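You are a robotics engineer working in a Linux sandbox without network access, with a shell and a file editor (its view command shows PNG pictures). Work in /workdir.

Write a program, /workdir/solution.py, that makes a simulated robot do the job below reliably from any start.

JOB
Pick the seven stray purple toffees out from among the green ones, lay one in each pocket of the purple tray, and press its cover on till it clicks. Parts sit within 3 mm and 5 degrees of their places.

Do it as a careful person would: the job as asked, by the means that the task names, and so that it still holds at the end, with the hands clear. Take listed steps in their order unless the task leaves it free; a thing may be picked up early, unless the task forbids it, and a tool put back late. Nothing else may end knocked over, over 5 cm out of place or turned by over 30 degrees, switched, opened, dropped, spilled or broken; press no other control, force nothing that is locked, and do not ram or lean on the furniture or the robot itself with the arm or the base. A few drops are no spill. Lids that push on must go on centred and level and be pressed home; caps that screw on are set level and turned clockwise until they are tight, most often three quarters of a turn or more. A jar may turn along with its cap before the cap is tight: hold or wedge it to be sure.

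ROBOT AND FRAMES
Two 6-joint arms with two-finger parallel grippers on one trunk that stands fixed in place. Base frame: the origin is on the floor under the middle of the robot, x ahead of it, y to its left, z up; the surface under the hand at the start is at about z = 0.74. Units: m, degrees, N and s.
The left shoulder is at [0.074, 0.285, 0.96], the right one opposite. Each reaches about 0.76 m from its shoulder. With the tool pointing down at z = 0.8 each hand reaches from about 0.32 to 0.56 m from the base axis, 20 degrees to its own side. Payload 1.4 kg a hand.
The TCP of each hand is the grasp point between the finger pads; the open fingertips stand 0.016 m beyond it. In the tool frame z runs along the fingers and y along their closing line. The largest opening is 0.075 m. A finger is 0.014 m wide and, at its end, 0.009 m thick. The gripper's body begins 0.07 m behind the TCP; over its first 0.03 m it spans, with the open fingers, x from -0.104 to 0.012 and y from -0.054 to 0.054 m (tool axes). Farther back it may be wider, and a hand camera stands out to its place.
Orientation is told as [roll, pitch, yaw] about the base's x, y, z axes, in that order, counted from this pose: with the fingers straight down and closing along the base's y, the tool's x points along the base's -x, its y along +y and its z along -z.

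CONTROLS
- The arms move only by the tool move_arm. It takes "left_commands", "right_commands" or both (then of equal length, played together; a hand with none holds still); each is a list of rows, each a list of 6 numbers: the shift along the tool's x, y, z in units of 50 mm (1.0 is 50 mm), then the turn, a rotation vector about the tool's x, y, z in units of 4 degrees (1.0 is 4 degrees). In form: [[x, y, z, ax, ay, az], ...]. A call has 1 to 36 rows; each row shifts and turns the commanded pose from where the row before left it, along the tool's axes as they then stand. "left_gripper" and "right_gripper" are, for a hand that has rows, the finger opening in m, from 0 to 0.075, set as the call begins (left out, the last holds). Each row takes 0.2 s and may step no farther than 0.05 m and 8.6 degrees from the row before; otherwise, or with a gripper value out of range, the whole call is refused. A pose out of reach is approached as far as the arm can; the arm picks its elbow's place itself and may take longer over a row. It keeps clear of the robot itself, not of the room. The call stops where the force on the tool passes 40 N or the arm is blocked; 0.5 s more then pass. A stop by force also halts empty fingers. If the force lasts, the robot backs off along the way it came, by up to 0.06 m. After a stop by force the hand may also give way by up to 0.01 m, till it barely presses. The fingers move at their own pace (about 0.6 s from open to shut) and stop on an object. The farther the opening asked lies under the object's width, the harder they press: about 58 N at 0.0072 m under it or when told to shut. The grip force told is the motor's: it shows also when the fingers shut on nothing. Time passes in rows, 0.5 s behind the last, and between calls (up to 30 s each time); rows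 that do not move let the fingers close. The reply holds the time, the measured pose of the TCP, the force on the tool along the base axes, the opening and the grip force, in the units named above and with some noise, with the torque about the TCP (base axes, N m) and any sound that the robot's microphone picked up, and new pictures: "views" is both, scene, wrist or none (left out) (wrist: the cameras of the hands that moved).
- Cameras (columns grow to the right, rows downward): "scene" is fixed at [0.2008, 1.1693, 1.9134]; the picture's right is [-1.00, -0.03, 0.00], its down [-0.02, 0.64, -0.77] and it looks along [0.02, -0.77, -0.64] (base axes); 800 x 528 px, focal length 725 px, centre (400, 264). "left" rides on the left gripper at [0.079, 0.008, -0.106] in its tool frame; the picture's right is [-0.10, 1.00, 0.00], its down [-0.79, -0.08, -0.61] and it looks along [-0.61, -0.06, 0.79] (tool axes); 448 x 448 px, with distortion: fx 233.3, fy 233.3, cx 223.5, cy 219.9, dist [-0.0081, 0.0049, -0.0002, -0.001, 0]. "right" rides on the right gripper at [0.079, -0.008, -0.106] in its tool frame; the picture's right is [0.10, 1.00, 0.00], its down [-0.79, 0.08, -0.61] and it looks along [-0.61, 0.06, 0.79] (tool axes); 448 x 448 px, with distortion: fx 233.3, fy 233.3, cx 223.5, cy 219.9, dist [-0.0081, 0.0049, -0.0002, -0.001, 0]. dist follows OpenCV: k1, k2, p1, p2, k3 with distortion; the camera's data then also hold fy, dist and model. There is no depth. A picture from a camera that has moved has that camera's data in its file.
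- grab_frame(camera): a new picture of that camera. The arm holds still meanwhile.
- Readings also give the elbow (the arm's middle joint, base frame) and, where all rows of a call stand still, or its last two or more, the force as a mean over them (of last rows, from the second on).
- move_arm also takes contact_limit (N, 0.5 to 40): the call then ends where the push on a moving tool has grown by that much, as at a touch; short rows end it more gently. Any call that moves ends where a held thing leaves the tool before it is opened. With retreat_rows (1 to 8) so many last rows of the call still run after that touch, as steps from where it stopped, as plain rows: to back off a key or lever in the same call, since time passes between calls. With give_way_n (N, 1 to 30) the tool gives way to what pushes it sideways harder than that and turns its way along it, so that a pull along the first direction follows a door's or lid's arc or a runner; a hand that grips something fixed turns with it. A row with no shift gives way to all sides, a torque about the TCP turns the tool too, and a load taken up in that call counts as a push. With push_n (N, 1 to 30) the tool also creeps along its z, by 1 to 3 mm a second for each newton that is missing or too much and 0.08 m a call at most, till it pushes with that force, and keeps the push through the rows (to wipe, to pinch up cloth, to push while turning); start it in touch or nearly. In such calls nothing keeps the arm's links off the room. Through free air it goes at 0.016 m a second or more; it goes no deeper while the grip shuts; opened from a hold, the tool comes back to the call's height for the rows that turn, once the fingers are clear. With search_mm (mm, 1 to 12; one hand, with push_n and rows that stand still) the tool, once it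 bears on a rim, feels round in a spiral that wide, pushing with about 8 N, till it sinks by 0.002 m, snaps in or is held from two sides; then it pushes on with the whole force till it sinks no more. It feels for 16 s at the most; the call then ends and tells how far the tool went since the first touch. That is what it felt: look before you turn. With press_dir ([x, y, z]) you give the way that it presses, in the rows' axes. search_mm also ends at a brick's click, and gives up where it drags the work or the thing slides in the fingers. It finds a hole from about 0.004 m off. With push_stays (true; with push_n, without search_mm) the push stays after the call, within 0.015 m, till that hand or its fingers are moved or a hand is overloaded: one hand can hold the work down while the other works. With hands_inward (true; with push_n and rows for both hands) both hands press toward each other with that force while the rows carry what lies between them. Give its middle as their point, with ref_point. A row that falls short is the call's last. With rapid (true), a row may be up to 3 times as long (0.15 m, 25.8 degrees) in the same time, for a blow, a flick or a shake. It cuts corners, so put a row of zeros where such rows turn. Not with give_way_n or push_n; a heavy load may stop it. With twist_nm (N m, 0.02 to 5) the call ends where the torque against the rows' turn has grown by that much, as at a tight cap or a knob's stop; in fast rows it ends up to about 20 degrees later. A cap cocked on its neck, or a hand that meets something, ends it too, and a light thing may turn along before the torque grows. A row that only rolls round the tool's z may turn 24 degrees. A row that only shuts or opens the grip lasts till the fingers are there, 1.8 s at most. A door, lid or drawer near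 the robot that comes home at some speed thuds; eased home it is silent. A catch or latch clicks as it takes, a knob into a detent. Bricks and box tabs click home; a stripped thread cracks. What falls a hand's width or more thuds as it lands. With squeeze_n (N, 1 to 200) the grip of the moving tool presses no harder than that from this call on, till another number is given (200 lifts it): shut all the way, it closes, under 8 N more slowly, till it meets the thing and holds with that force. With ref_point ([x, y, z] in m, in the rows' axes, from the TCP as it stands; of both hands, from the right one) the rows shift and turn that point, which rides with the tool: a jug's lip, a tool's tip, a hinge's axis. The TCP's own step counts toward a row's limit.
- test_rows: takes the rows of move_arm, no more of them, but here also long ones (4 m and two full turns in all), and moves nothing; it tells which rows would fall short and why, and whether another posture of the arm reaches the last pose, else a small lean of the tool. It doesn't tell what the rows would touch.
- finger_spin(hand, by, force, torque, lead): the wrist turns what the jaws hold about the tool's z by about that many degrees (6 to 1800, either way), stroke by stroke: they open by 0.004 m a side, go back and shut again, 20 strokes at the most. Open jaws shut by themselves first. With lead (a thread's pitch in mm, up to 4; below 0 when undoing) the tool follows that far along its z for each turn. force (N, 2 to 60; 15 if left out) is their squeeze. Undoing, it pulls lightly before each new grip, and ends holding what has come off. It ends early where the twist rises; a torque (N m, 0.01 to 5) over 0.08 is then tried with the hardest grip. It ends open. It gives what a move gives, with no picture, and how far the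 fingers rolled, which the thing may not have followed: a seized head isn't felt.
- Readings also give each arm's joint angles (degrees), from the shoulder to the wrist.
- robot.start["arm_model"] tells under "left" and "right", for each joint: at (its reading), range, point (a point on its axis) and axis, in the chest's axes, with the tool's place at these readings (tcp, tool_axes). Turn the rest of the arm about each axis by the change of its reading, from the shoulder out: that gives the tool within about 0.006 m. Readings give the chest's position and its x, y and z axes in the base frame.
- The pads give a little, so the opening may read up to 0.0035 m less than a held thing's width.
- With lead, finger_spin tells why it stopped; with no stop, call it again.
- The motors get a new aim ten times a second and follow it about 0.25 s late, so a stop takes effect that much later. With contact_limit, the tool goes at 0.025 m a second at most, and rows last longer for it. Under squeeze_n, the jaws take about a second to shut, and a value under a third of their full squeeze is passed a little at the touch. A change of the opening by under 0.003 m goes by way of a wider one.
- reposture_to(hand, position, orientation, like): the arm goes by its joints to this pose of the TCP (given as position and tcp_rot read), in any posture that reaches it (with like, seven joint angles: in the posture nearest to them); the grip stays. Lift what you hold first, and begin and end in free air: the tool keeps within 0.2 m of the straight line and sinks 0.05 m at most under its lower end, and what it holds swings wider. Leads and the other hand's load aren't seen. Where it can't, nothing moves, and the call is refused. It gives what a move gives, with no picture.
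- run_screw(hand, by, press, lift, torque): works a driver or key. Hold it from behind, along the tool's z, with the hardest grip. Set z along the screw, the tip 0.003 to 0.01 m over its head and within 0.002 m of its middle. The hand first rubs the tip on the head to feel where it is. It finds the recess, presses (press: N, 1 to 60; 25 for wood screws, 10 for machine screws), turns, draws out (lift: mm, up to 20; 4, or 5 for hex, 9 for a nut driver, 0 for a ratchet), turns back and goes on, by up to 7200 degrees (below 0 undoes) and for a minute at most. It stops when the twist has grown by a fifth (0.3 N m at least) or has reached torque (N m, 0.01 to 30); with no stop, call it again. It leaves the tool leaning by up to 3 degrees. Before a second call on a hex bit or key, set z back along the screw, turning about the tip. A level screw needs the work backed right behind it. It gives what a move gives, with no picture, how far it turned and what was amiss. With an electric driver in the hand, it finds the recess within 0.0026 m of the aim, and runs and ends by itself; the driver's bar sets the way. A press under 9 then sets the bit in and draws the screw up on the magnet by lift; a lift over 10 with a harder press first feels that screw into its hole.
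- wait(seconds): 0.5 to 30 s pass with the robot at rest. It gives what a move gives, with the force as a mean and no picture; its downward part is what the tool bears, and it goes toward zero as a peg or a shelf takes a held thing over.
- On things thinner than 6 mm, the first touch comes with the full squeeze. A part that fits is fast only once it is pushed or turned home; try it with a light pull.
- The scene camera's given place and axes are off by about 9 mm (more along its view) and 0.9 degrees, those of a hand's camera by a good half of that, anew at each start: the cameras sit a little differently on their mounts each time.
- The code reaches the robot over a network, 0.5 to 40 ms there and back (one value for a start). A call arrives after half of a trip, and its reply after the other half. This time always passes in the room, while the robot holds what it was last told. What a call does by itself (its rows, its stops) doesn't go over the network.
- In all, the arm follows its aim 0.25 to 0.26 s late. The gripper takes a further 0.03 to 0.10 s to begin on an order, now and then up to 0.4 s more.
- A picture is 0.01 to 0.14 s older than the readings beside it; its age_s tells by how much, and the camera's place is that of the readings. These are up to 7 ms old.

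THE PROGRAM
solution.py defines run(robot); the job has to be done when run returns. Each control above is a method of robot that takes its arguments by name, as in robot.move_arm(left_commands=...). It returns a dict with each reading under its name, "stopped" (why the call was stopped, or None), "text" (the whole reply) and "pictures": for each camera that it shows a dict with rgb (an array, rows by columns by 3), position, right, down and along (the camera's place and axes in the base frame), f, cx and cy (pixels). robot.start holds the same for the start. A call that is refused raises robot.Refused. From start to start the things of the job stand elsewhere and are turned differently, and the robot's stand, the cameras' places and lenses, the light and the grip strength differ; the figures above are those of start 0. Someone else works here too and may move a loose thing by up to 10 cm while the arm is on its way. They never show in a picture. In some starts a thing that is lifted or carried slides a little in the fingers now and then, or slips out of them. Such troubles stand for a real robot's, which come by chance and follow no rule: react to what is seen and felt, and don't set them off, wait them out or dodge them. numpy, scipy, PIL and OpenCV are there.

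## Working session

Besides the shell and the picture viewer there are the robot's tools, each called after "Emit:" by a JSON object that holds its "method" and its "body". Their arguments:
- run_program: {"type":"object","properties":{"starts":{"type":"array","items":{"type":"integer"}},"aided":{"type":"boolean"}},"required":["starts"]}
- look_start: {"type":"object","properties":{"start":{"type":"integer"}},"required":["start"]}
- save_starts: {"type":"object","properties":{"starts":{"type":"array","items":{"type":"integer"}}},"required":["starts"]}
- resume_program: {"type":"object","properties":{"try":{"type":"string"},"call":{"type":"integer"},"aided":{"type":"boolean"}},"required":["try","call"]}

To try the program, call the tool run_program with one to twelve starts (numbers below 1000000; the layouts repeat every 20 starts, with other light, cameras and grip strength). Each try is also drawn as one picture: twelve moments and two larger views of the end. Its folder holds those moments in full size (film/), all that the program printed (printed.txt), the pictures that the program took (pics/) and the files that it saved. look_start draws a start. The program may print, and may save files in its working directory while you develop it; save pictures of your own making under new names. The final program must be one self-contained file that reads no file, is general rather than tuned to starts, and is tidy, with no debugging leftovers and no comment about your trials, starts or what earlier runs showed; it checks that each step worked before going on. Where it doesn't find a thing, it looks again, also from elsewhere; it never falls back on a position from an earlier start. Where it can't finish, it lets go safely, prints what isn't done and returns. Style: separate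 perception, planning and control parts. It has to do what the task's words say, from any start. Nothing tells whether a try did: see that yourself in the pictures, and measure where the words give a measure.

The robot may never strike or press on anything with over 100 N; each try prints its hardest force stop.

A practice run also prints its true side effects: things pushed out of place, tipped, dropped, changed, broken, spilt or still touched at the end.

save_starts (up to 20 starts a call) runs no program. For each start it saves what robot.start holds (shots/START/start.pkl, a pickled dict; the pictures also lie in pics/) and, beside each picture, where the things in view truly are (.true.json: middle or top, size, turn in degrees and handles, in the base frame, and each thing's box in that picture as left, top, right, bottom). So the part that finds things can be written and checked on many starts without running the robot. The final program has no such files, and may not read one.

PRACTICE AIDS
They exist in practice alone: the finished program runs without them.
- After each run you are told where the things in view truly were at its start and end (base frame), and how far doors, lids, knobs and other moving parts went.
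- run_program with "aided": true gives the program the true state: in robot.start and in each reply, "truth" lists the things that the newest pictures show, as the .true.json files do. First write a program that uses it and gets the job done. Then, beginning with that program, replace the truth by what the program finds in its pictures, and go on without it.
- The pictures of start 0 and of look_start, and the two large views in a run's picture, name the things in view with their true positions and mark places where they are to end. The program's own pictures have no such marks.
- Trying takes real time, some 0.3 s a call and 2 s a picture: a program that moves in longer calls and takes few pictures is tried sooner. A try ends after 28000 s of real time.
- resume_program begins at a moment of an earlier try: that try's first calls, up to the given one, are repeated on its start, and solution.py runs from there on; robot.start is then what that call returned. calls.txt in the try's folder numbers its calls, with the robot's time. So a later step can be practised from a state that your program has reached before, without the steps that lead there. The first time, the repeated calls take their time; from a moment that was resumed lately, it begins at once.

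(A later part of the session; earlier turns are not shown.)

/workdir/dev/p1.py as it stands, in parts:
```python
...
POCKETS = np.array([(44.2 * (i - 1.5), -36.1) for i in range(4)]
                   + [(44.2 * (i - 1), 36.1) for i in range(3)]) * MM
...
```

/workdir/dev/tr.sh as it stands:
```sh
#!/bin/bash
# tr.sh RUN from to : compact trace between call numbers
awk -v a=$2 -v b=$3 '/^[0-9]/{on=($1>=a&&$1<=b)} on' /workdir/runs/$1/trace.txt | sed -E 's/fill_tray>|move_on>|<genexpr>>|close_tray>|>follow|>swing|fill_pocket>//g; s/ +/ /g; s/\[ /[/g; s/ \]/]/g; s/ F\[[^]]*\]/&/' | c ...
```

Emit:
{"method": "run_program", "body": {"starts": [0,3,7,8,13,17]}}

```text
start 0: the program ran to its end; ended at 657 s after 540 calls; force stops 0; side effects: none; picture: runs/020_start0/film.png
truly, at the start (base frame, m): tasting tray middle [0.266, -0.291, 0.747], turned -78.0 degrees; purple toffee middle [0.201, 0.111, 0.752], turned -176.0 degrees; purple toffee middle [0.226, -0.034, 0.752], turned 180.0 degrees; purple toffee middle [0.285, 0.169, 0.752], turned 1.0 degrees; purple toffee middle [0.29, 0.069, 0.752], turned 146.0 degrees; purple toffee middle [0.323, -0.065, 0.752], turned -71.0 degrees; purple toffee middle [0.36, 0.139, 0.752], turned 21.0 degrees; purple toffee middle [0.398, 0.032, 0.752], turned -165.0 degrees; tray cover middle [0.484, -0.272, 0.765], turned -82.0 degrees; green toffee middle [0.236, 0.015, 0.752], turned -94.0 degrees; green toffee middle [0.319, 0.025, 0.752], turned 105.0 degrees; green toffee middle [0.315, -0.012, 0.752], turned -75.0 degrees; low sweet bin middle [0.303, 0.051, 0.765], turned -78.0 degrees; green toffee middle [0.212, 0.061, 0.752], turned 89.0 degrees; green toffee middle [0.276, 0.119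, 0.752], turned -84.0 degrees; green toffee middle [0.367, 0.086, 0.752], turned -65.0 degrees
truly, at the end (base frame, m): tasting tray middle [0.273, -0.289, 0.747], turned -78.0 degrees; purple toffee middle [0.252, -0.361, 0.754], turned 101.0 degrees; purple toffee middle [0.233, -0.275, 0.754], turned 101.0 degrees; purple toffee middle [0.317, -0.323, 0.754], turned -78.0 degrees; purple toffee middle [0.299, -0.239, 0.754], turned 102.0 degrees; purple toffee middle [0.307, -0.281, 0.754], turned -77.0 degrees; purple toffee middle [0.242, -0.318, 0.754], turned 105.0 degrees; purple toffee middle [0.224, -0.232, 0.754], turned -78.0 degrees; tray cover middle [0.273, -0.289, 0.771], turned -78.0 degrees; stand post middle [0.293, 0.375, 0.795], turned -90.0 degrees; lollipop sign middle [0.385, 0.34, 0.807], turned -90.0 degrees; stand post middle [0.293, 0.305, 0.795], turned -90.0 degrees; green toffee middle [0.279, -0.088, 0.752], turned 111.0 degrees; parts holder middle [0.338, 0.34, 0.75], turned -90.0 degrees; stand base middle [0.318, 0.565, 0.753], turned -90.0 degrees; stand shelf middle [0.193, 0.565, 0.749], turned -90.0 degrees
Done.

start 3: the program ran to its end; ended at 1379 s after 952 calls; force stops 0; side effects: none; picture: runs/020_start3/film.png
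truly, at the start (base frame, m): tasting tray middle [0.241, -0.348, 0.747], turned -88.0 degrees; purple toffee middle [0.252, 0.051, 0.752], turned 175.0 degrees; purple toffee middle [0.255, -0.096, 0.752], turned 171.0 degrees; purple toffee middle [0.344, 0.096, 0.752], turned -8.0 degrees; purple toffee middle [0.334, -0.004, 0.752], turned 137.0 degrees; purple toffee middle [0.346, -0.141, 0.752], turned -80.0 degrees; purple toffee middle [0.413, 0.055, 0.752], turned 12.0 degrees; purple toffee middle [0.435, -0.057, 0.752], turned -174.0 degrees; tray cover middle [0.511, -0.36, 0.765], turned 128.0 degrees; green toffee middle [0.273, -0.049, 0.752], turned -103.0 degrees; green toffee middle [0.256, 0.0, 0.752], turned 80.0 degrees; green toffee middle [0.346, -0.088, 0.752], turned -84.0 degrees; green toffee middle [0.356, -0.052, 0.752], turned 96.0 degrees; low sweet bin middle [0.344, -0.024, 0.765], turned -87.0 degrees; green toffee middle [0.267, -0.159, 0.752], turned 102.0 degrees; green toffee middle [0.327, 0.048, 0.752], turned -93.0 degrees
truly, at the end (base frame, m): tasting tray middle [0.243, -0.348, 0.747], turned -88.0 degrees; purple toffee middle [0.279, -0.345, 0.754], turned 92.0 degrees; purple toffee middle [0.28, -0.39, 0.754], turned 92.0 degrees; purple toffee middle [0.36, 0.098, 0.752], turned -9.0 degrees; purple toffee middle [0.279, -0.302, 0.754], turned 91.0 degrees; purple toffee middle [0.205, -0.284, 0.754], turned -88.0 degrees; purple toffee middle [0.401, 0.059, 0.752], turned 9.0 degrees; purple toffee middle [0.423, -0.06, 0.752], turned -173.0 degrees; tray cover middle [0.511, -0.36, 0.765], turned 128.0 degrees; green toffee middle [0.263, -0.157, 0.752], turned 107.0 degrees; lollipop sign middle [0.385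, 0.24, 0.807], turned -90.0 degrees; stand post middle [0.293, 0.205, 0.795], turned -90.0 degrees; green toffee middle [0.433, -0.153, 0.752], turned -91.0 degrees; parts holder middle [0.338, 0.24, 0.75], turned -90.0 degrees; green toffee middle [0.436, -0.113, 0.752], turned 101.0 degrees; green toffee middle [0.345, -0.08, 0.752], turned -78.0 degrees
Trying again: the grip missed
Trying again: the grip missed
Trying again: the grip missed
Trying again: the grip missed
Trying again: the grip missed
Trying again: the fingers met something
Trying again: the fingers met something
Trying again: the grip missed
Not done: 3 pockets lack a toffee, and the cover is off.

start 7: the program ran to its end; ended at 679 s after 556 calls; force stops 0; side effects: none; picture: runs/020_start7/film.png
truly, at the start (base frame, m): tasting tray middle [0.335, -0.53, 0.747], turned -64.0 degrees; purple toffee middle [0.24, -0.134, 0.752], turned 172.0 degrees; purple toffee middle [0.235, -0.281, 0.752], turned 168.0 degrees; purple toffee middle [0.334, -0.094, 0.752], turned -11.0 degrees; purple toffee middle [0.319, -0.193, 0.752], turned 134.0 degrees; purple toffee middle [0.322, -0.331, 0.752], turned -83.0 degrees; purple toffee middle [0.401, -0.139, 0.752], turned 9.0 degrees; purple toffee middle [0.417, -0.252, 0.752], turned -177.0 degrees; tray cover middle [0.602, -0.401, 0.765], turned -100.0 degrees; stand post middle [0.343, 0.055, 0.795], turned -90.0 degrees; green toffee middle [0.255, -0.079, 0.752], turned -89.0 degrees; green toffee middle [0.315, -0.141, 0.752], turned -96.0 degrees; green toffee middle [0.242, -0.344, 0.752], turned 99.0 degrees; stand post middle [0.343, 0.125, 0.795], turned -90.0 degrees; green toffee middle [0.408,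 -0.349, 0.752], turned -94.0 degrees; green toffee middle [0.241, -0.185, 0.752], turned 77.0 degrees
truly, at the end (base frame, m): tasting tray middle [0.336, -0.53, 0.747], turned -64.0 degrees; purple toffee middle [0.293, -0.526, 0.754], turned -64.0 degrees; purple toffee middle [0.272, -0.486, 0.754], turned -64.0 degrees; purple toffee middle [0.349, -0.472, 0.754], turned -64.0 degrees; purple toffee middle [0.332, -0.606, 0.754], turned -64.0 degrees; purple toffee middle [0.314, -0.566, 0.754], turned 117.0 degrees; purple toffee middle [0.388, -0.551, 0.754], turned -64.0 degrees; purple toffee middle [0.368, -0.513, 0.754], turned 118.0 degrees; tray cover middle [0.336, -0.53, 0.771], turned -63.0 degrees; green toffee middle [0.408, -0.349, 0.752], turned -94.0 degrees; stand shelf middle [0.243, 0.315, 0.749], turned -90.0 degrees; stand base middle [0.368, 0.315, 0.753], turned -90.0 degrees; green toffee middle [0.242, -0.344, 0.752], turned 99.0 degrees; green toffee middle [0.413, -0.309, 0.752], turned 98.0 degrees; green toffee middle [0.326, -0.278, 0.752], turned -87.0 degrees; green toffee middle [0.338, -0.242, 0.752], turned 93.0 degrees
Trying again: the hand won't settle over the pocket
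Trying again: the tray has moved
Trying again: the tray has moved
Trying again: the tray has moved
Trying again: a toffee is gone
Trying again: a toffee is gone
Trying again: a toffee is gone
Done.

start 8: the program ran to its end; ended at 1094 s after 820 calls; force stops 0; side effects: none; picture: runs/020_start8/film.png
truly, at the start (base frame, m): tasting tray middle [0.25, -0.301, 0.747], turned -80.0 degrees; purple toffee middle [0.303, 0.105, 0.752], turned 172.0 degrees; purple toffee middle [0.297, -0.041, 0.752], turned 168.0 degrees; purple toffee middle [0.397, 0.145, 0.752], turned -11.0 degrees; purple toffee middle [0.382, 0.046, 0.752], turned 134.0 degrees; purple toffee middle [0.385, -0.092, 0.752], turned -83.0 degrees; purple toffee middle [0.464, 0.099, 0.752], turned 9.0 degrees; purple toffee middle [0.479, -0.014, 0.752], turned -177.0 degrees; tray cover middle [0.513, -0.289, 0.765], turned 28.0 degrees; green toffee middle [0.304, 0.054, 0.752], turned 77.0 degrees; green toffee middle [0.317, 0.004, 0.752], turned -106.0 degrees; green toffee middle [0.378, 0.098, 0.752], turned -96.0 degrees; low sweet bin middle [0.39, 0.025, 0.765], turned -90.0 degrees; green toffee middle [0.4, -0.003, 0.752], turned 93.0 degrees; green toffee middle [0.388, -0.039, 0.752], turned -87.0 degrees; green toffee middle [0.319, 0.16, 0.752], turned -89.0 degrees
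truly, at the end (base frame, m): tasting tray middle [0.255, -0.3, 0.747], turned -79.0 degrees; purple toffee middle [0.293, -0.295, 0.754], turned 100.0 degrees; purple toffee middle [0.23, -0.373, 0.754], turned 100.0 degrees; purple toffee middle [0.223, -0.327, 0.754], turned 101.0 degrees; purple toffee middle [0.284, -0.25, 0.754], turned 100.0 degrees; purple toffee middle [0.214, -0.285, 0.754], turned 99.0 degrees; purple toffee middle [0.457, 0.098, 0.752], turned 10.0 degrees; purple toffee middle [0.301, -0.336, 0.754], turned 101.0 degrees; tray cover middle [0.513, -0.289, 0.765], turned 28.0 degrees; stand post middle [0.293, 0.375, 0.795], turned -90.0 degrees; stand post middle [0.293, 0.305, 0.795], turned -90.0 degrees; lollipop sign middle [0.385, 0.34, 0.807], turned -90.0 degrees; green toffee middle [0.306, -0.112, 0.752], turned 92.0 degrees; parts holder middle [0.338, 0.34, 0.75], turned -90.0 degrees; stand base middle [0.318, 0.565, 0.753], turned -90.0 degrees; stand shelf middle [0.193, 0.565, 0.749], turned -90.0 degrees
Trying again: the grip missed
Trying again: the grip missed
Trying again: the grip missed
Trying again: the grip missed
Trying again: the grip missed
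Trying again: the grip missed
Trying again: the grip missed
Trying again: the grip missed
Not done: 1 pockets lack a toffee, and the cover is off.

start 13: the program ran to its end; ended at 1113 s after 769 calls; force stops 0; side effects: none; picture: runs/020_start13/film.png
truly, at the start (base frame, m): tasting tray middle [0.246, -0.289, 0.747], turned -77.0 degrees; purple toffee middle [0.188, 0.124, 0.752], turned 177.0 degrees; purple toffee middle [0.195, -0.023, 0.752], turned 173.0 degrees; purple toffee middle [0.278, 0.172, 0.752], turned -6.0 degrees; purple toffee middle [0.272, 0.072, 0.752], turned 139.0 degrees; purple toffee middle [0.287, -0.065, 0.752], turned -78.0 degrees; purple toffee middle [0.349, 0.133, 0.752], turned 14.0 degrees; purple toffee middle [0.374, 0.021, 0.752], turned -172.0 degrees; tray cover middle [0.506, -0.282, 0.765], turned -42.0 degrees; green toffee middle [0.286, -0.012, 0.752], turned -82.0 degrees; green toffee middle [0.295, 0.025, 0.752], turned 98.0 degrees; low sweet bin middle [0.282, 0.052, 0.765], turned -85.0 degrees; green toffee middle [0.211, 0.025, 0.752], turned -101.0 degrees; green toffee middle [0.208, -0.085, 0.752], turned 104.0 degrees; green toffee middle [0.376, -0.036, 0.752], turned 103.0 degrees; green toffee middle [0.193, 0.073, 0.752], turned 82.0 degrees
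truly, at the end (base frame, m): tasting tray middle [0.252, -0.288, 0.747], turned -77.0 degrees; purple toffee middle [0.22, -0.317, 0.754], turned 103.0 degrees; purple toffee middle [0.286, -0.278, 0.754], turned 103.0 degrees; purple toffee middle [0.327, 0.179, 0.752], turned -6.0 degrees; purple toffee middle [0.298, -0.323, 0.754], turned 102.0 degrees; purple toffee middle [0.23, -0.361, 0.754], turned 104.0 degrees; purple toffee middle [0.382, 0.137, 0.752], turned 11.0 degrees; purple toffee middle [0.275, -0.236, 0.754], turned 103.0 degrees; tray cover middle [0.56, -0.249, 0.765], turned -42.0 degrees; green toffee middle [0.243, -0.079, 0.752], turned 103.0 degrees; green toffee middle [0.409, -0.072, 0.752], turned -90.0 degrees; green toffee middle [0.237, 0.186, 0.752], turned -85.0 degrees; green toffee middle [0.393, 0.193, 0.752], turned 91.0 degrees; green toffee middle [0.321, -0.007, 0.752], turned -83.0 degrees; green toffee middle [0.411, -0.032, 0.752], turned 102.0 degrees; green toffee middle [0.247, 0.031, 0.752], turned -102.0 degrees
Trying again: the grip missed
Trying again: the grip missed
Trying again: the grip missed
Trying again: the grip missed
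Trying again: the grip missed
Trying again: the grip missed
Trying again: the grip missed
Trying again: the grip missed
Not done: 2 pockets lack a toffee, and the cover is off.

start 17: the program ran to its end; ended at 648 s after 486 calls; force stops 0; side effects: none; picture: runs/020_start17/film.png
truly, at the start (base frame, m): tasting tray middle [0.236, -0.256, 0.747], turned -91.0 degrees; purple toffee middle [0.205, 0.114, 0.752], turned 175.0 degrees; purple toffee middle [0.208, -0.033, 0.752], turned 171.0 degrees; purple toffee middle [0.296, 0.159, 0.752], turned -8.0 degrees; purple toffee middle [0.287, 0.059, 0.752], turned 137.0 degrees; purple toffee middle [0.298, -0.079, 0.752], turned -80.0 degrees; purple toffee middle [0.366, 0.117, 0.752], turned 12.0 degrees; purple toffee middle [0.388, 0.006, 0.752], turned -174.0 degrees; tray cover middle [0.459, -0.303, 0.765], turned -114.0 degrees; green toffee middle [0.308, 0.011, 0.752], turned 96.0 degrees; green toffee middle [0.298, -0.025, 0.752], turned -84.0 degrees; green toffee middle [0.225, 0.014, 0.752], turned -103.0 degrees; low sweet bin middle [0.297, 0.039, 0.765], turned -87.0 degrees; green toffee middle [0.208, 0.063, 0.752], turned 80.0 degrees; green toffee middle [0.28, 0.111, 0.752], turned -93.0 degrees; green toffee middle [0.364, 0.064, 0.752], turned -74.0 degrees
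truly, at the end (base frame, m): tasting tray middle [0.254, -0.257, 0.747], turned -91.0 degrees; purple toffee middle [0.22, -0.192, 0.754], turned 89.0 degrees; purple toffee middle [0.292, -0.215, 0.754], turned 88.0 degrees; purple toffee middle [0.289, -0.256, 0.754], turned 89.0 degrees; purple toffee middle [0.325, -0.075, 0.752], turned -79.0 degrees; purple toffee middle [0.288, -0.3, 0.754], turned 89.0 degrees; tray cover middle [0.459, -0.303, 0.765], turned -114.0 degrees; green toffee middle [0.245, -0.095, 0.752], turned 102.0 degrees; green toffee middle [0.411, -0.092, 0.752], turned -91.0 degrees; green toffee middle [0.325, -0.025, 0.752], turned -84.0 degrees; green toffee middle [0.414, -0.052, 0.752], turned 101.0 degrees; green toffee middle [0.335, 0.012, 0.752], turned 96.0 degrees; green toffee middle [0.252, 0.014, 0.752], turned -103.0 degrees; low sweet bin middle [0.324, 0.039, 0.765], turned -87.0 degrees; green toffee middle [0.235, 0.064, 0.752], turned 80.0 degrees; green toffee middle [0.4, 0.171, 0.752], turned 94.0 degrees
Trying again: a toffee is gone
Trying again: the grip missed
Trying again: the grip missed
Trying again: the grip missed
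Trying again: the grip missed
Trying again: a toffee is gone
Trying again: the grip missed
Trying again: the grip missed
Not done: 3 pockets lack a toffee, and the cover is off.
```

```bash
cd /workdir; cat > dev/ov.sh <<'E'
#!/bin/bash
# ov.sh RUN : overview
awk '/^[0-9]/{n=$1} /NEXT|# plan|# slide|draw|RELEASED|CENTRE|recover>rise|# places|POCKETS/{ if ($0 ~ /^[0-9]/) { if ($0 ~ /recover/) print n, "RECOVER"} else print n, $0}' /workdir/runs/$1/trace.txt | sed -E 's/np.float64//g; s/ +/ /g; s/# //; s/\[ /[/g' | cut -c1-${2:-120}
E
chmod +x dev/ov.sh; dev/ov.sh 020_start8; dev/tr.sh 020_start8 9 36 | grep -v "toffees\|bin score"
```

```text
10 POCKETS [0, 1, 2, 3, 4, 5, 6] [] []
13 tray draw [45.14 8.63]
31 POCKETS [0, 1, 2, 3, 4, 5, 6] [] []
36 NEXT [297.52 -47.06 751.87] 167.79 0
38 plan right 72 16 cost 12.2 grip 10.2 w 0.038 lean -15 tilt -9 wall 4.4 nb 3.4
69 RELEASED 3
70 NEXT [387.44 -96.94 749.31] 96.24 0
73 plan right 66 16 cost 22.6 grip 16.0 w 0.035500000000000004 lean 8 tilt 14 wall 5.1 nb 1.8
73 NEXT [301.61 103.46 752.44] 171.95 0
75 plan right 45 16 cost 15.0 grip 8.3 w 0.042 lean 8 tilt -5 wall 4.2 nb 3.0
115 RELEASED 5
116 NEXT [384.19 43.22 752.3 ] 133.59 0
119 plan right 61 16 cost 9.2 grip 3.2 w 0.042 lean 8 tilt 0 wall 78.0 nb 7.7
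158 RELEASED 4
159 NEXT [480.56 -15.8 751.16] 2.3 0
162 plan right 86 16 cost 18.1 grip 10.8 w 0.042 lean 8 tilt 14 wall 4.1 nb 7.3
162 NEXT [398.41 146.97 750.47] 168.22 0
165 plan right 12 16 None
165 NEXT [468.22 98.04 749.44] 8.17 0
165 NEXT [387.49 -95.37 749.31] 96.14 1
167 plan right 66 24 cost 24.5 grip 17.2 w 0.035500000000000004 lean 8 tilt 14 wall 5.0 nb 1.0
181 places [(13, [70, -85], 165), (10, [70, -85], 75), (12, [70, -85], 120), (12, [70, -85], 30), (12, [-20, -15], 90), 
183 plan left 93 48 cost 21.7 grip 12.1 w 0.038 lean 8 tilt 14 wall 4.9 nb 7.3
218 NEXT [303.33 -48.43 752. ] -15.37 0
225 plan right 81 16 cost 5.8 grip 5.2 w 0.042 lean -15 tilt -5 wall 4.9 nb 5.6
261 RELEASED 1
262 NEXT [480.48 -15.35 751.16] 2.65 1
266 plan right 86 24 cost 18.3 grip 10.9 w 0.042 lean 8 tilt 14 wall 4.1 nb 6.9
313 RELEASED 6
314 NEXT [397.69 146.72 750.47] 168.4 1
318 plan right 13 24 None
325 places [(16, [75, -85], 90), (7, [75, -85], 45), (16, [25, 85], 135), (8, [110, -20], 90), (13, [110, -20], 0), (22,
328 plan left 11 48 cost 8.8 grip 1.9 w 0.042 lean -10 tilt 0 wall 13.7 nb 4.2
372 NEXT [306.17 -53.43 752. ] -45.48 0
380 plan right 69 16 cost 9.4 grip 8.1 w 0.042 lean -15 tilt -14 wall 14.8 nb 4.6
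412 RELEASED 2
413 NEXT [466.41 98.09 749.44] 8.56 1
421 places []
423 slide left [-7. 7.]
438 NEXT [458.71 104.28 750.24] 9.36 2
442 places []
444 slide left [-7. -7.]
458 NEXT [452.01 95.74 749.77] 9.32 3
461 slide left [14. 0.]
477 NEXT [467.9 99.57 749.98] 9.79 4
481 places []
484 slide left [-14. 0.]
500 NEXT [450.26 99.9 750.49] 10.14 5
504 places []
507 slide left [14. 0.]
522 NEXT [467.19 101.35 750.6 ] 10.3 6
527 slide left [14. 0.]
546 NEXT [469.91 102.42 749.93] 10.2 7
551 places []
553 slide left [-7. -7.]
567 NEXT [460.4 95.85 751.29] 9.88 8
571 places []
574 slide left [-7. -7.]
598 POCKETS [0] [1, 2, 3, 4, 5, 6] []
600 NEXT [213.02 -285.92 767.07] 100.04 0
602 plan right 98 16 cost 3.3 grip 2.9 w 0.042 lean -15 tilt 0 wall 15.5 nb 9.2
616 RECOVER
619 POCKETS [0] [1, 2, 3, 4, 5, 6] []
622 NEXT [222.7 -327.22 774.51] 100.91 0
625 plan right 98 16 cost 13.0 grip 12.6 w 0.038 lean -15 tilt 0 wall 5.6 nb 5.0
638 RECOVER
641 POCKETS [0] [1, 2, 3, 4, 5, 6] []
643 NEXT [221.68 -326.31 771.18] 101.01 1
645 plan right 98 24 cost 13.5 grip 12.9 w 0.042 lean -15 tilt 0 wall 9.2 nb 9.9
658 RECOVER
661 POCKETS [0] [1, 2, 3, 4, 5, 6] []
663 NEXT [212.2 -285.67 765.33] 100.22 1
665 plan right 98 24 cost 8.4 grip 7.9 w 0.042 lean -15 tilt 0 wall 14.6 nb 8.8
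678 RECOVER
681 POCKETS [0] [1, 2, 3, 4, 5, 6] []
683 NEXT [212.65 -286.29 766.15] 100.08 2
685 plan right 98 24 cost 13.2 grip 12.9 w 0.042 lean -15 tilt 0 wall 14.4 nb 8.3
699 RECOVER
702 POCKETS [0] [1, 2, 3, 4, 5, 6] []
704 NEXT [220.95 -326.9 768.88] 100.7 2
706 plan right 98 24 cost 45.2 grip 44.8 w 0.042 lean -15 tilt 0 wall 9.0 nb 9.8
708 places []
710 slide right [7. -7.]
723 NEXT [212.71 -285.56 766.95] 99.69 3
727 slide right [14. 0.]
740 NEXT [224.71 -327.85 769.2 ] 100.59 3
743 slide right [7. -7.]
755 NEXT [220.27 -286.07 773.67] 100.88 4
758 plan right 98 24 cost 23.3 grip 22.9 w 0.042 lean -15 tilt 0 wall 16.9 nb 11.9
771 RECOVER
775 POCKETS [0] [1, 2, 3, 4, 5, 6] []
777 NEXT [221.06 -327.12 767.72] 100.82 4
779 plan right 98 24 cost 37.6 grip 37.2 w 0.038 lean -15 tilt 0 wall 12.1 nb 12.0
792 RECOVER
795 POCKETS [0] [1, 2, 3, 4, 5, 6] []
798 NEXT [212.31 -285.46 765.62] 100.25 5
800 plan right 98 24 cost 9.8 grip 5.4 w 0.042 lean -10 tilt 5 wall 13.1 nb 11.2
819 RECOVER
10 14.7 persist>inspect_tray>look_at r [0.2894, -0.2986, 0.8654] [-0.3, 17.5, -0.5] F[-0.1, -0.6, 0.6] w0.0038 g0.0 
 # level match_tray 1 [247.95 -301.6 740.] -79.18 331 370 [0.17 -2.42 -5.31] True
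 # POCKETS [0, 1, 2, 3, 4, 5, 6] [] []
12 18.1 persist>draw_tray_out>locate_cover>look_at r [0.4994, -0.299, 0.903] [-0.2, -7.6, 0.0] F[-2.0, -0.4, 0.7] w0.0038 g0.1 
13 18.9 persist>draw_tray_out>locate_cover>look_at r [0.4994, -0.299, 0.9029] [-0.2, -7.6, 0.0] F[-0.8, -0.2, 0.1] w0.0038 g0.0 
 # cover [515.66 -287.07 732.11] [0.4 -1.35] 28.65 0.73
 # tray draw [45.14 8.63]
15 22.4 persist>draw_tray_out r [0.2975, -0.2914, 0.8175] [0.2, 2.6, 10.6] F[1.3, 0.6, -0.9] w0.0028 g0.1 
 # level match_tray 1 [248.16 -301.44 740.] -79.29 262 370 [0.34 -2.08 -2.33] True
17 24.5 persist>draw_tray_out>go r [0.2986, -0.2909, 0.7823] [0.1, 2.0, 10.5] F[-0.3, -0.1, 1.2] w0.0028 g0.1 
 # level match_tray 1 [248.04 -301.63 740.] -79.35 237 370 [0.37 -2.16 -1.83] True
 # steer [-1.03 -1.41 -17.27 -0.19 0.16 0.15]
19 26.5 persist>draw_tray_out>steer>nudge r [0.2978, -0.2919, 0.7649] [-0.1, 2.4, 10.6] F[0.3, -0.5, 0.3] w0.0028 g0.0 
 # level match_tray 1 [247.81 -302.02 740.] -79.44 219 370 [0.35 -2.16 -2.15] True
 # steer [-0.45 -0.89 0.45 0.11 -0.19 -0.04]
20 29.2 persist>draw_tray_out>draw>nudge r [0.3171, -0.2876, 0.7661] [0.4, 7.8, 10.9] F[-4.3, -0.9, 1.3] w0.0028 g0.0 
22 31.7 persist>draw_tray_out>draw>nudge r [0.3148, -0.2885, 0.7623] [-0.2, 3.0, 10.8] F[0.8, -0.5, -1.2] w0.0028 g0.0 
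24 33.8 persist>draw_tray_out>rise r [0.3147, -0.289, 0.8238] [-0.2, 2.8, 10.7] F[0.2, 0.0, -3.0] w0.0028 g0.1 
27 36.4 persist>draw_tray_out>inspect_tray>look_at r [0.3269, -0.2911, 0.8636] [-0.5, 16.9, 1.4] F[-0.6, 0.6, 0.4] w0.0028 g0.0 
 # level match_tray 1 [282.2 -295.88 740.] -79.37 128 370 [-0. -2.47 -5.16] False
29 38.3 persist>draw_tray_out>inspect_tray>locate_tray>look_at r [0.3261, -0.2933, 0.9145] [-0.5, 17.3, 1.1] F[-0.2, 0.2, -0.5] w0.0028 g0.0 
 # level match_tray 1 [252.69 -302.51 740.] -79.27 331 370 [-0.16 -2.02 -5.74] True
31 41.2 persist>draw_tray_out>inspect_tray>look_at r [0.306, -0.3013, 0.8642] [-0.2, 21.9, -0.5] F[-0.2, 0.5, 0.7] w0.0028 g0.1 
 # level match_tray 1 [253.49 -301.16 740.] -79.23 336 370 [0.09 -2.34 -5.9] True
 # POCKETS [0, 1, 2, 3, 4, 5, 6] [] []
33 44.9 persist>survey>locate_bin>look_at r [0.2881, -0.0548, 0.9231] [0.2, 2.5, 47.8] F[0.3, -1.2, -0.9] w0.0028 g0.1 
34 45.6 persist>survey>locate_bin>look_at r [0.2881, -0.0548, 0.9231] [0.2, 2.5, 47.8] F[-1.7, 0.0, -1.2] w0.0028 g0.0 
 # level match_bin 5 [390.22 19.42 740.] -90.14 105 136 [-0.06 -1.53 -4.25] True
 # level match_bin 5 [390.04 19.3 740.] -90.14 105 136 [-0.05 -1.45 -4.02] True
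36 51.1 persist>survey>look_at r [0.3648, 0.0558, 0.9082] [0.2, -8.7, 49.6] F[-1.7, -2.2, 0.0] w0.0028 g0.1 
 # NEXT [297.52 -47.06 751.87] 167.79 0
```

```bash
cd /workdir; for s in 17 0 13; do echo == $s; grep -E "draw" runs/020_start$s/trace.txt | grep -E "draw>|# .* draw|steer>|out>nudge|rise" | sed -E 's/persist>//; s/ +/ /g' | cut -c1-140; done; dev/ov.sh 020_start17 | head -40
```

```text
== 17
 # tray draw [40.75 -4.5 ]
26 34.3 draw_tray_out>steer>nudge r [0.2834, -0.2531, 0.7657] [1.0, 2.5, -6.1] F[0.7, -0.9, -0.2] w0.0024 g0.1 
27 36.8 draw_tray_out>draw>nudge r [0.3013, -0.2571, 0.7665] [0.1, 7.1, -6.5] F[-3.9, 1.0, -0.5] w0.0024 g0.0 
29 39.0 draw_tray_out>draw>nudge r [0.3159, -0.2583, 0.768] [-0.2, 8.9, -6.5] F[-4.9, 1.0, 2.1] w0.0024 g0.0 
31 41.7 draw_tray_out>draw>nudge r [0.3133, -0.2576, 0.7643] [1.1, 3.4, -6.2] F[2.7, -0.3, 0.8] w0.0024 g0.1 
33 43.7 draw_tray_out>rise r [0.3144, -0.2583, 0.826] [1.2, 2.9, -6.2] F[-3.8, 0.2, -0.5] w0.0024 g0.0 
 # bin draw right [42.17 -1.74]
57 80.2 draw_bin_out>nudge r [0.4031, 0.0171, 0.7885] [2.7, -10.4, 86.9] F[-1.1, -0.5, 2.1] w0.0029 g0.1 
59 83.2 draw_bin_out>draw>nudge r [0.4337, 0.0148, 0.787] [4.9, -9.8, 86.8] F[-9.3, -5.1, -0.2] w0.0029 g0.1 
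61 85.1 draw_bin_out>draw>nudge r [0.4449, 0.0151, 0.7875] [4.9, -9.9, 86.8] F[-6.3, -2.9, -0.6] w0.0029 g0.0 
63 86.9 draw_bin_out>draw>nudge r [0.4422, 0.015, 0.7826] [3.9, -10.7, 87.1] F[4.1, 2.7, -0.6] w0.0031 g0.1 
65 89.0 draw_bin_out>rise r [0.4423, 0.016, 0.8288] [3.8, -10.9, 87.1] F[7.4, 6.8, 0.7] w0.0031 g0.0 
== 0
 # tray draw [31.55 7.65]
20 26.3 draw_tray_out>steer>nudge r [0.3124, -0.2812, 0.7636] [2.5, 2.1, 14.3] F[-1.5, -0.6, 1.2] w0.0018 g0.1 
21 27.1 draw_tray_out>steer>nudge r [0.3125, -0.2812, 0.7636] [2.5, 2.0, 14.3] F[-0.8, -0.2, 0.1] w0.0018 g0.0 
22 29.1 draw_tray_out>draw>nudge r [0.3265, -0.278, 0.7645] [2.9, 5.8, 14.6] F[-2.9, -1.5, 0.1] w0.0018 g0.5 
24 31.2 draw_tray_out>draw>nudge r [0.3346, -0.2756, 0.766] [3.0, 7.9, 14.7] F[-4.1, -1.8, 0.4] w0.0018 g0.0 
26 33.7 draw_tray_out>draw>nudge r [0.3325, -0.2767, 0.7622] [2.2, 2.7, 14.5] F[1.8, 1.2, 0.2] w0.0018 g0.0 
28 35.8 draw_tray_out>rise r [0.3326, -0.2775, 0.8241] [2.1, 2.4, 14.4] F[-1.6, 0.1, -2.3] w0.0018 g0.1 
 # bin draw left [47.33 8.02]
56 77.9 draw_bin_out>nudge l [0.4075, 0.0776, 0.7861] [0.6, 0.5, -80.3] F[-0.5, 0.3, 0.5] w0.0015 g0.1 
58 81.2 draw_bin_out>draw>nudge l [0.4446, 0.0871, 0.7833] [-1.3, 1.6, -80.3] F[-3.5, 0.2, -0.2] w0.0012 g0.0 
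60 83.0 draw_bin_out>draw>nudge l [0.455, 0.0871, 0.7834] [-1.4, 1.7, -80.4] F[-2.5, 1.6, -0.9] w0.0012 g0.1 
62 84.9 draw_bin_out>draw>nudge l [0.4542, 0.0868, 0.7809] [-0.1, 0.5, -80.3] F[3.5, -1.4, 0.1] w0.0015 g0.0 
64 86.8 draw_bin_out>rise l [0.4533, 0.0878, 0.8256] [-0.3, 0.7, -80.3] F[4.3, -2.7, -0.4] w0.0015 g0.1 
== 13
 # tray draw [46.82 10.56]
20 27.5 draw_tray_out>steer>nudge r [0.2918, -0.2784, 0.7648] [1.2, 1.6, 13.0] F[-0.9, -1.7, 0.3] w0.0037 g0.0 
21 30.2 draw_tray_out>draw>nudge r [0.3119, -0.2728, 0.7657] [1.7, 7.3, 13.5] F[-4.8, -2.6, 1.4] w0.0037 g0.0 
23 32.7 draw_tray_out>draw>nudge r [0.3099, -0.2739, 0.763] [1.1, 2.6, 13.3] F[2.8, 0.0, -2.7] w0.0037 g0.1 
25 34.8 draw_tray_out>rise r [0.3114, -0.2731, 0.8239] [1.0, 1.9, 13.4] F[-1.2, 0.0, -2.1] w0.0037 g0.1 
 # bin draw right [47.87 3.57]
46 70.2 draw_bin_out>nudge r [0.3938, 0.0433, 0.7901] [2.7, -20.2, 93.4] F[0.5, -0.3, 0.8] w0.0037 g0.1 
48 73.5 draw_bin_out>draw>nudge r [0.427, 0.0459, 0.7871] [5.6, -19.8, 92.5] F[-6.5, -4.0, 0.4] w0.0025 g0.1 
50 75.5 draw_bin_out>draw>nudge r [0.4432, 0.0475, 0.787] [5.4, -20.0, 92.5] F[-4.5, -1.2, -0.3] w0.0029 g0.1 
52 77.3 draw_bin_out>draw>nudge r [0.441, 0.0488, 0.7854] [3.7, -20.9, 93.2] F[4.3, 2.7, 0.1] w0.003 g0.0 
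54 79.2 draw_bin_out>rise r [0.4411, 0.0468, 0.8277] [3.9, -20.6, 93.0] F[0.2, 0.3, -1.0] w0.003 g0.1 
359 488.1 move_on><genexpr>>slide_free>draw>nudge r [0.3329, 0.1704, 0.781] [1.6, -20.6, 82.9] F[-2.2, -2.7, 0.7] w0.0117 g0.0 
361 489.6 move_on><genexpr>>slide_free>draw>nudge r [0.3327, 0.1712, 0.781] [1.6, -20.6, 83.0] F[-1.7, -3.1, 1.3] w0.0117 g0.0 
391 545.9 move_on><genexpr>>slide_free>draw>nudge r [0.3804, 0.1346, 0.7806] [0.2, -20.6, 12.9] F[5.3, 7.5, 3.2] w0.012 g0.0 
394 548.5 move_on><genexpr>>slide_free>draw>nudge r [0.3655, 0.133, 0.7776] [-0.2, -20.2, 13.3] F[0.5, 0.4, 1.7] w0.0119 g0.0 
397 551.0 move_on><genexpr>>slide_free>draw>nudge r [0.367, 0.1337, 0.7759] [-0.4, -19.6, 13.2] F[-2.8, -3.5, 0.5] w0.012 g0.1 
434 618.8 move_on><genexpr>>slide_free>draw>nudge l [0.3807, 0.138, 0.778] [-2.6, 10.9, 11.0] F[-4.3, 2.0, 3.6] w0.0121 g0.5 
436 620.3 move_on><genexpr>>slide_free>draw>nudge l [0.3789, 0.1354, 0.7784] [-2.6, 10.7, 11.0] F[2.5, 1.2, 4.1] w0.0121 g0.3 
438 622.0 move_on><genexpr>>slide_free>draw>nudge l [0.3794, 0.1361, 0.7785] [-2.6, 11.0, 11.1] F[-0.9, 1.1, 4.3] w0.0121 g0.0 
474 684.2 move_on><genexpr>>slide_free>draw>nudge r [0.3159, 0.1747, 0.7812] [0.1, -20.6, 83.5] F[-0.9, -2.8, 2.3] w0.0115 g0.0 
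476 685.9 move_on><genexpr>>slide_free>draw>nudge r [0.3106, 0.1745, 0.7816] [0.0, -21.1, 83.5] F[3.1, 3.4, 1.5] w0.0114 g0.0 
478 687.6 move_on><genexpr>>slide_free>draw>nudge r [0.3128, 0.174, 0.781] [0.6, -19.9, 83.2] F[-3.2, -6.1, 1.2] w0.0115 g0.0 
492 705.5 move_on><genexpr>>slide_free>draw>nudge r [0.3734, 0.1405, 0.7801] [0.1, -20.0, 12.8] F[-2.3, -5.0, 1.7] w0.0125 g0.0 
494 707.0 move_on><genexpr>>slide_free>draw>nudge r [0.3727, 0.141, 0.7804] [0.2, -20.7, 12.6] F[3.5, 2.2, 1.9] w0.0125 g0.1 
496 708.5 move_on><genexpr>>slide_free>draw>nudge r [0.3705, 0.141, 0.7802] [0.5, -21.0, 12.5] F[2.3, 1.5, 2.2] w0.0125 g0.0 
498 710.2 move_on><genexpr>>slide_free>draw>nudge r [0.3721, 0.1418, 0.7799] [-0.2, -20.2, 12.7] F[-2.6, -4.4, 1.2] w0.0124 g0.0 
518 740.2 move_on><genexpr>>slide_free>draw>nudge l [0.3123, 0.1791, 0.7772] [-2.7, 12.2, -9.1] F[-2.8, 2.8, 4.5] w0.0125 g0.1 
520 741.9 move_on><genexpr>>slide_free>draw>nudge l [0.3147, 0.1755, 0.777] [-2.4, 13.0, -9.2] F[-3.3, 2.2, 5.3] w0.0124 g0.1 
522 743.4 move_on><genexpr>>slide_free>draw>nudge l [0.3179, 0.1739, 0.7774] [-2.3, 13.4, -9.3] F[-2.0, 2.4, 3.1] w0.0125 g0.1 
524 745.3 move_on><genexpr>>slide_free>draw>nudge l [0.3176, 0.1747, 0.7771] [-2.8, 11.2, -9.3] F[2.6, -0.3, 6.3] w0.0125 g0.1 
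559 808.9 move_on><genexpr>>slide_free>draw>nudge r [0.3294, 0.1761, 0.7798] [-0.5, 8.8, 172.8] F[-4.2, -7.4, 0.8] w0.0122 g0.3 
561 810.3 move_on><genexpr>>slide_free>draw>nudge r [0.3307, 0.176, 0.7808] [-1.0, 9.0, 172.9] F[2.4, 9.2, 2.4] w0.0121 g0.0 
564 812.8 move_on><genexpr>>slide_free>draw>nudge r [0.3296, 0.1779, 0.7805] [-0.5, 9.1, 173.2] F[2.1, 7.4, 0.4] w0.0122 g0.1 
594 866.6 move_on><genexpr>>slide_free>draw>nudge r [0.3768, 0.1367, 0.7801] [1.3, -20.4, 11.9] F[1.6, 3.7, 2.2] w0.0123 g0.0 
596 868.3 move_on><genexpr>>slide_free>draw>nudge r [0.3805, 0.13, 0.7799] [1.5, -20.6, 11.7] F[1.7, 3.5, 1.8] w0.0123 g0.1 
598 870.2 move_on><genexpr>>slide_free>draw>nudge r [0.3792, 0.132, 0.7798] [0.4, -19.7, 12.2] F[-2.1, -4.3, 2.0] w0.0125 g0.1 
15 POCKETS [0, 1, 2, 3, 5, 6] [] [4]
17 POCKETS [0, 1, 2, 3, 4, 5, 6] [] []
20 tray draw [40.75 -4.5 ]
41 POCKETS [0, 1, 2, 3, 5, 6] [] [4]
43 POCKETS [0, 1, 2, 3, 4, 5, 6] [] []
52 bin draw right [42.17 -1.74]
65 NEXT [232.34 -30.89 750.86] 165.74 0
68 plan right 69 16 cost 15.7 grip 9.3 w 0.038 lean 8 tilt -9 wall 5.2 nb 3.4
99 RELEASED 4
100 NEXT [316.15 -81.84 751.6 ] 94.68 0
103 plan right 57 16 cost 25.5 grip 19.2 w 0.035500000000000004 lean 8 tilt 14 wall 4.8 nb -0.1
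103 NEXT [317.13 58.37 751.71] 132.26 0
105 plan right 63 16 cost 9.5 grip 3.2 w 0.042 lean 8 tilt 0 wall 77.8 nb 8.6
145 RELEASED 5
146 NEXT [399.53 -5.34 749.67] 0.49 0
149 plan right 82 16 cost 14.4 grip 8.5 w 0.038 lean -5 tilt 14 wall 6.0 nb 3.3
190 RELEASED 6
191 NEXT [232.58 130.93 754.41] 169.62 0
195 plan right 49 16 None
195 NEXT [385.07 100.37 749.64] 7.2 0
197 plan right 44 16 None
197 NEXT [321. 156.5 750.48] 165.57 0
199 plan right 13 16 None
199 NEXT [305.03 -85.23 751.6 ] 95.2 1
201 plan right 32 24 None
212 places [(13, [70, -85], 75), (11, [35, 90], 135), (12, [70, -85], 120), (12, [70, -85], 30)]
214 plan left 80 48 cost 24.6 grip 12.2 w 0.038 lean -10 tilt 14 wall 3.4 nb 4.8
230 RECOVER
238 POCKETS [0, 1, 2, 3] [4, 5, 6] []
240 NEXT [279.14 -299.47 768.41] 83.86 0
242 plan right 98 16 cost 2.7 grip 1.4 w 0.042 lean -15 tilt 0 wall 6.5 nb 7.1
259 RECOVER
263 POCKETS [0, 1, 2, 3] [4, 5, 6] []
265 NEXT [283.97 -259.43 767.82] 82.16 0
267 plan right 98 16 cost 2.6 grip 1.4 w 0.042 lean -15 tilt 0 wall 6.6 nb 6.5
285 RECOVER
288 POCKETS [0, 1, 2, 3] [4, 5, 6] []
290 NEXT [279.17 -300.26 767.17] 85.03 1
292 plan right 98 24 cost 7.3 grip 3.2 w 0.042 lean -5 tilt 0 wall 6.8 nb 9.6
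305 RECOVER
```

```bash
cd /workdir; wc -l dev/p1.py dev/p2.py dev/p3.py dev/harness.py; ls runs | tail -20
```

```text
  734 dev/p1.py
  463 dev/p2.py
  609 dev/p3.py
   33 dev/harness.py
 1839 total
012_start5
013_start3
014_start3
015_start0
015_start3
015_start6
015_start7
016_start7
017_start3
018_start0
018_start3
018_start6
018_start7
019_start3
020_start0
020_start13
020_start17
020_start3
020_start7
020_start8
```

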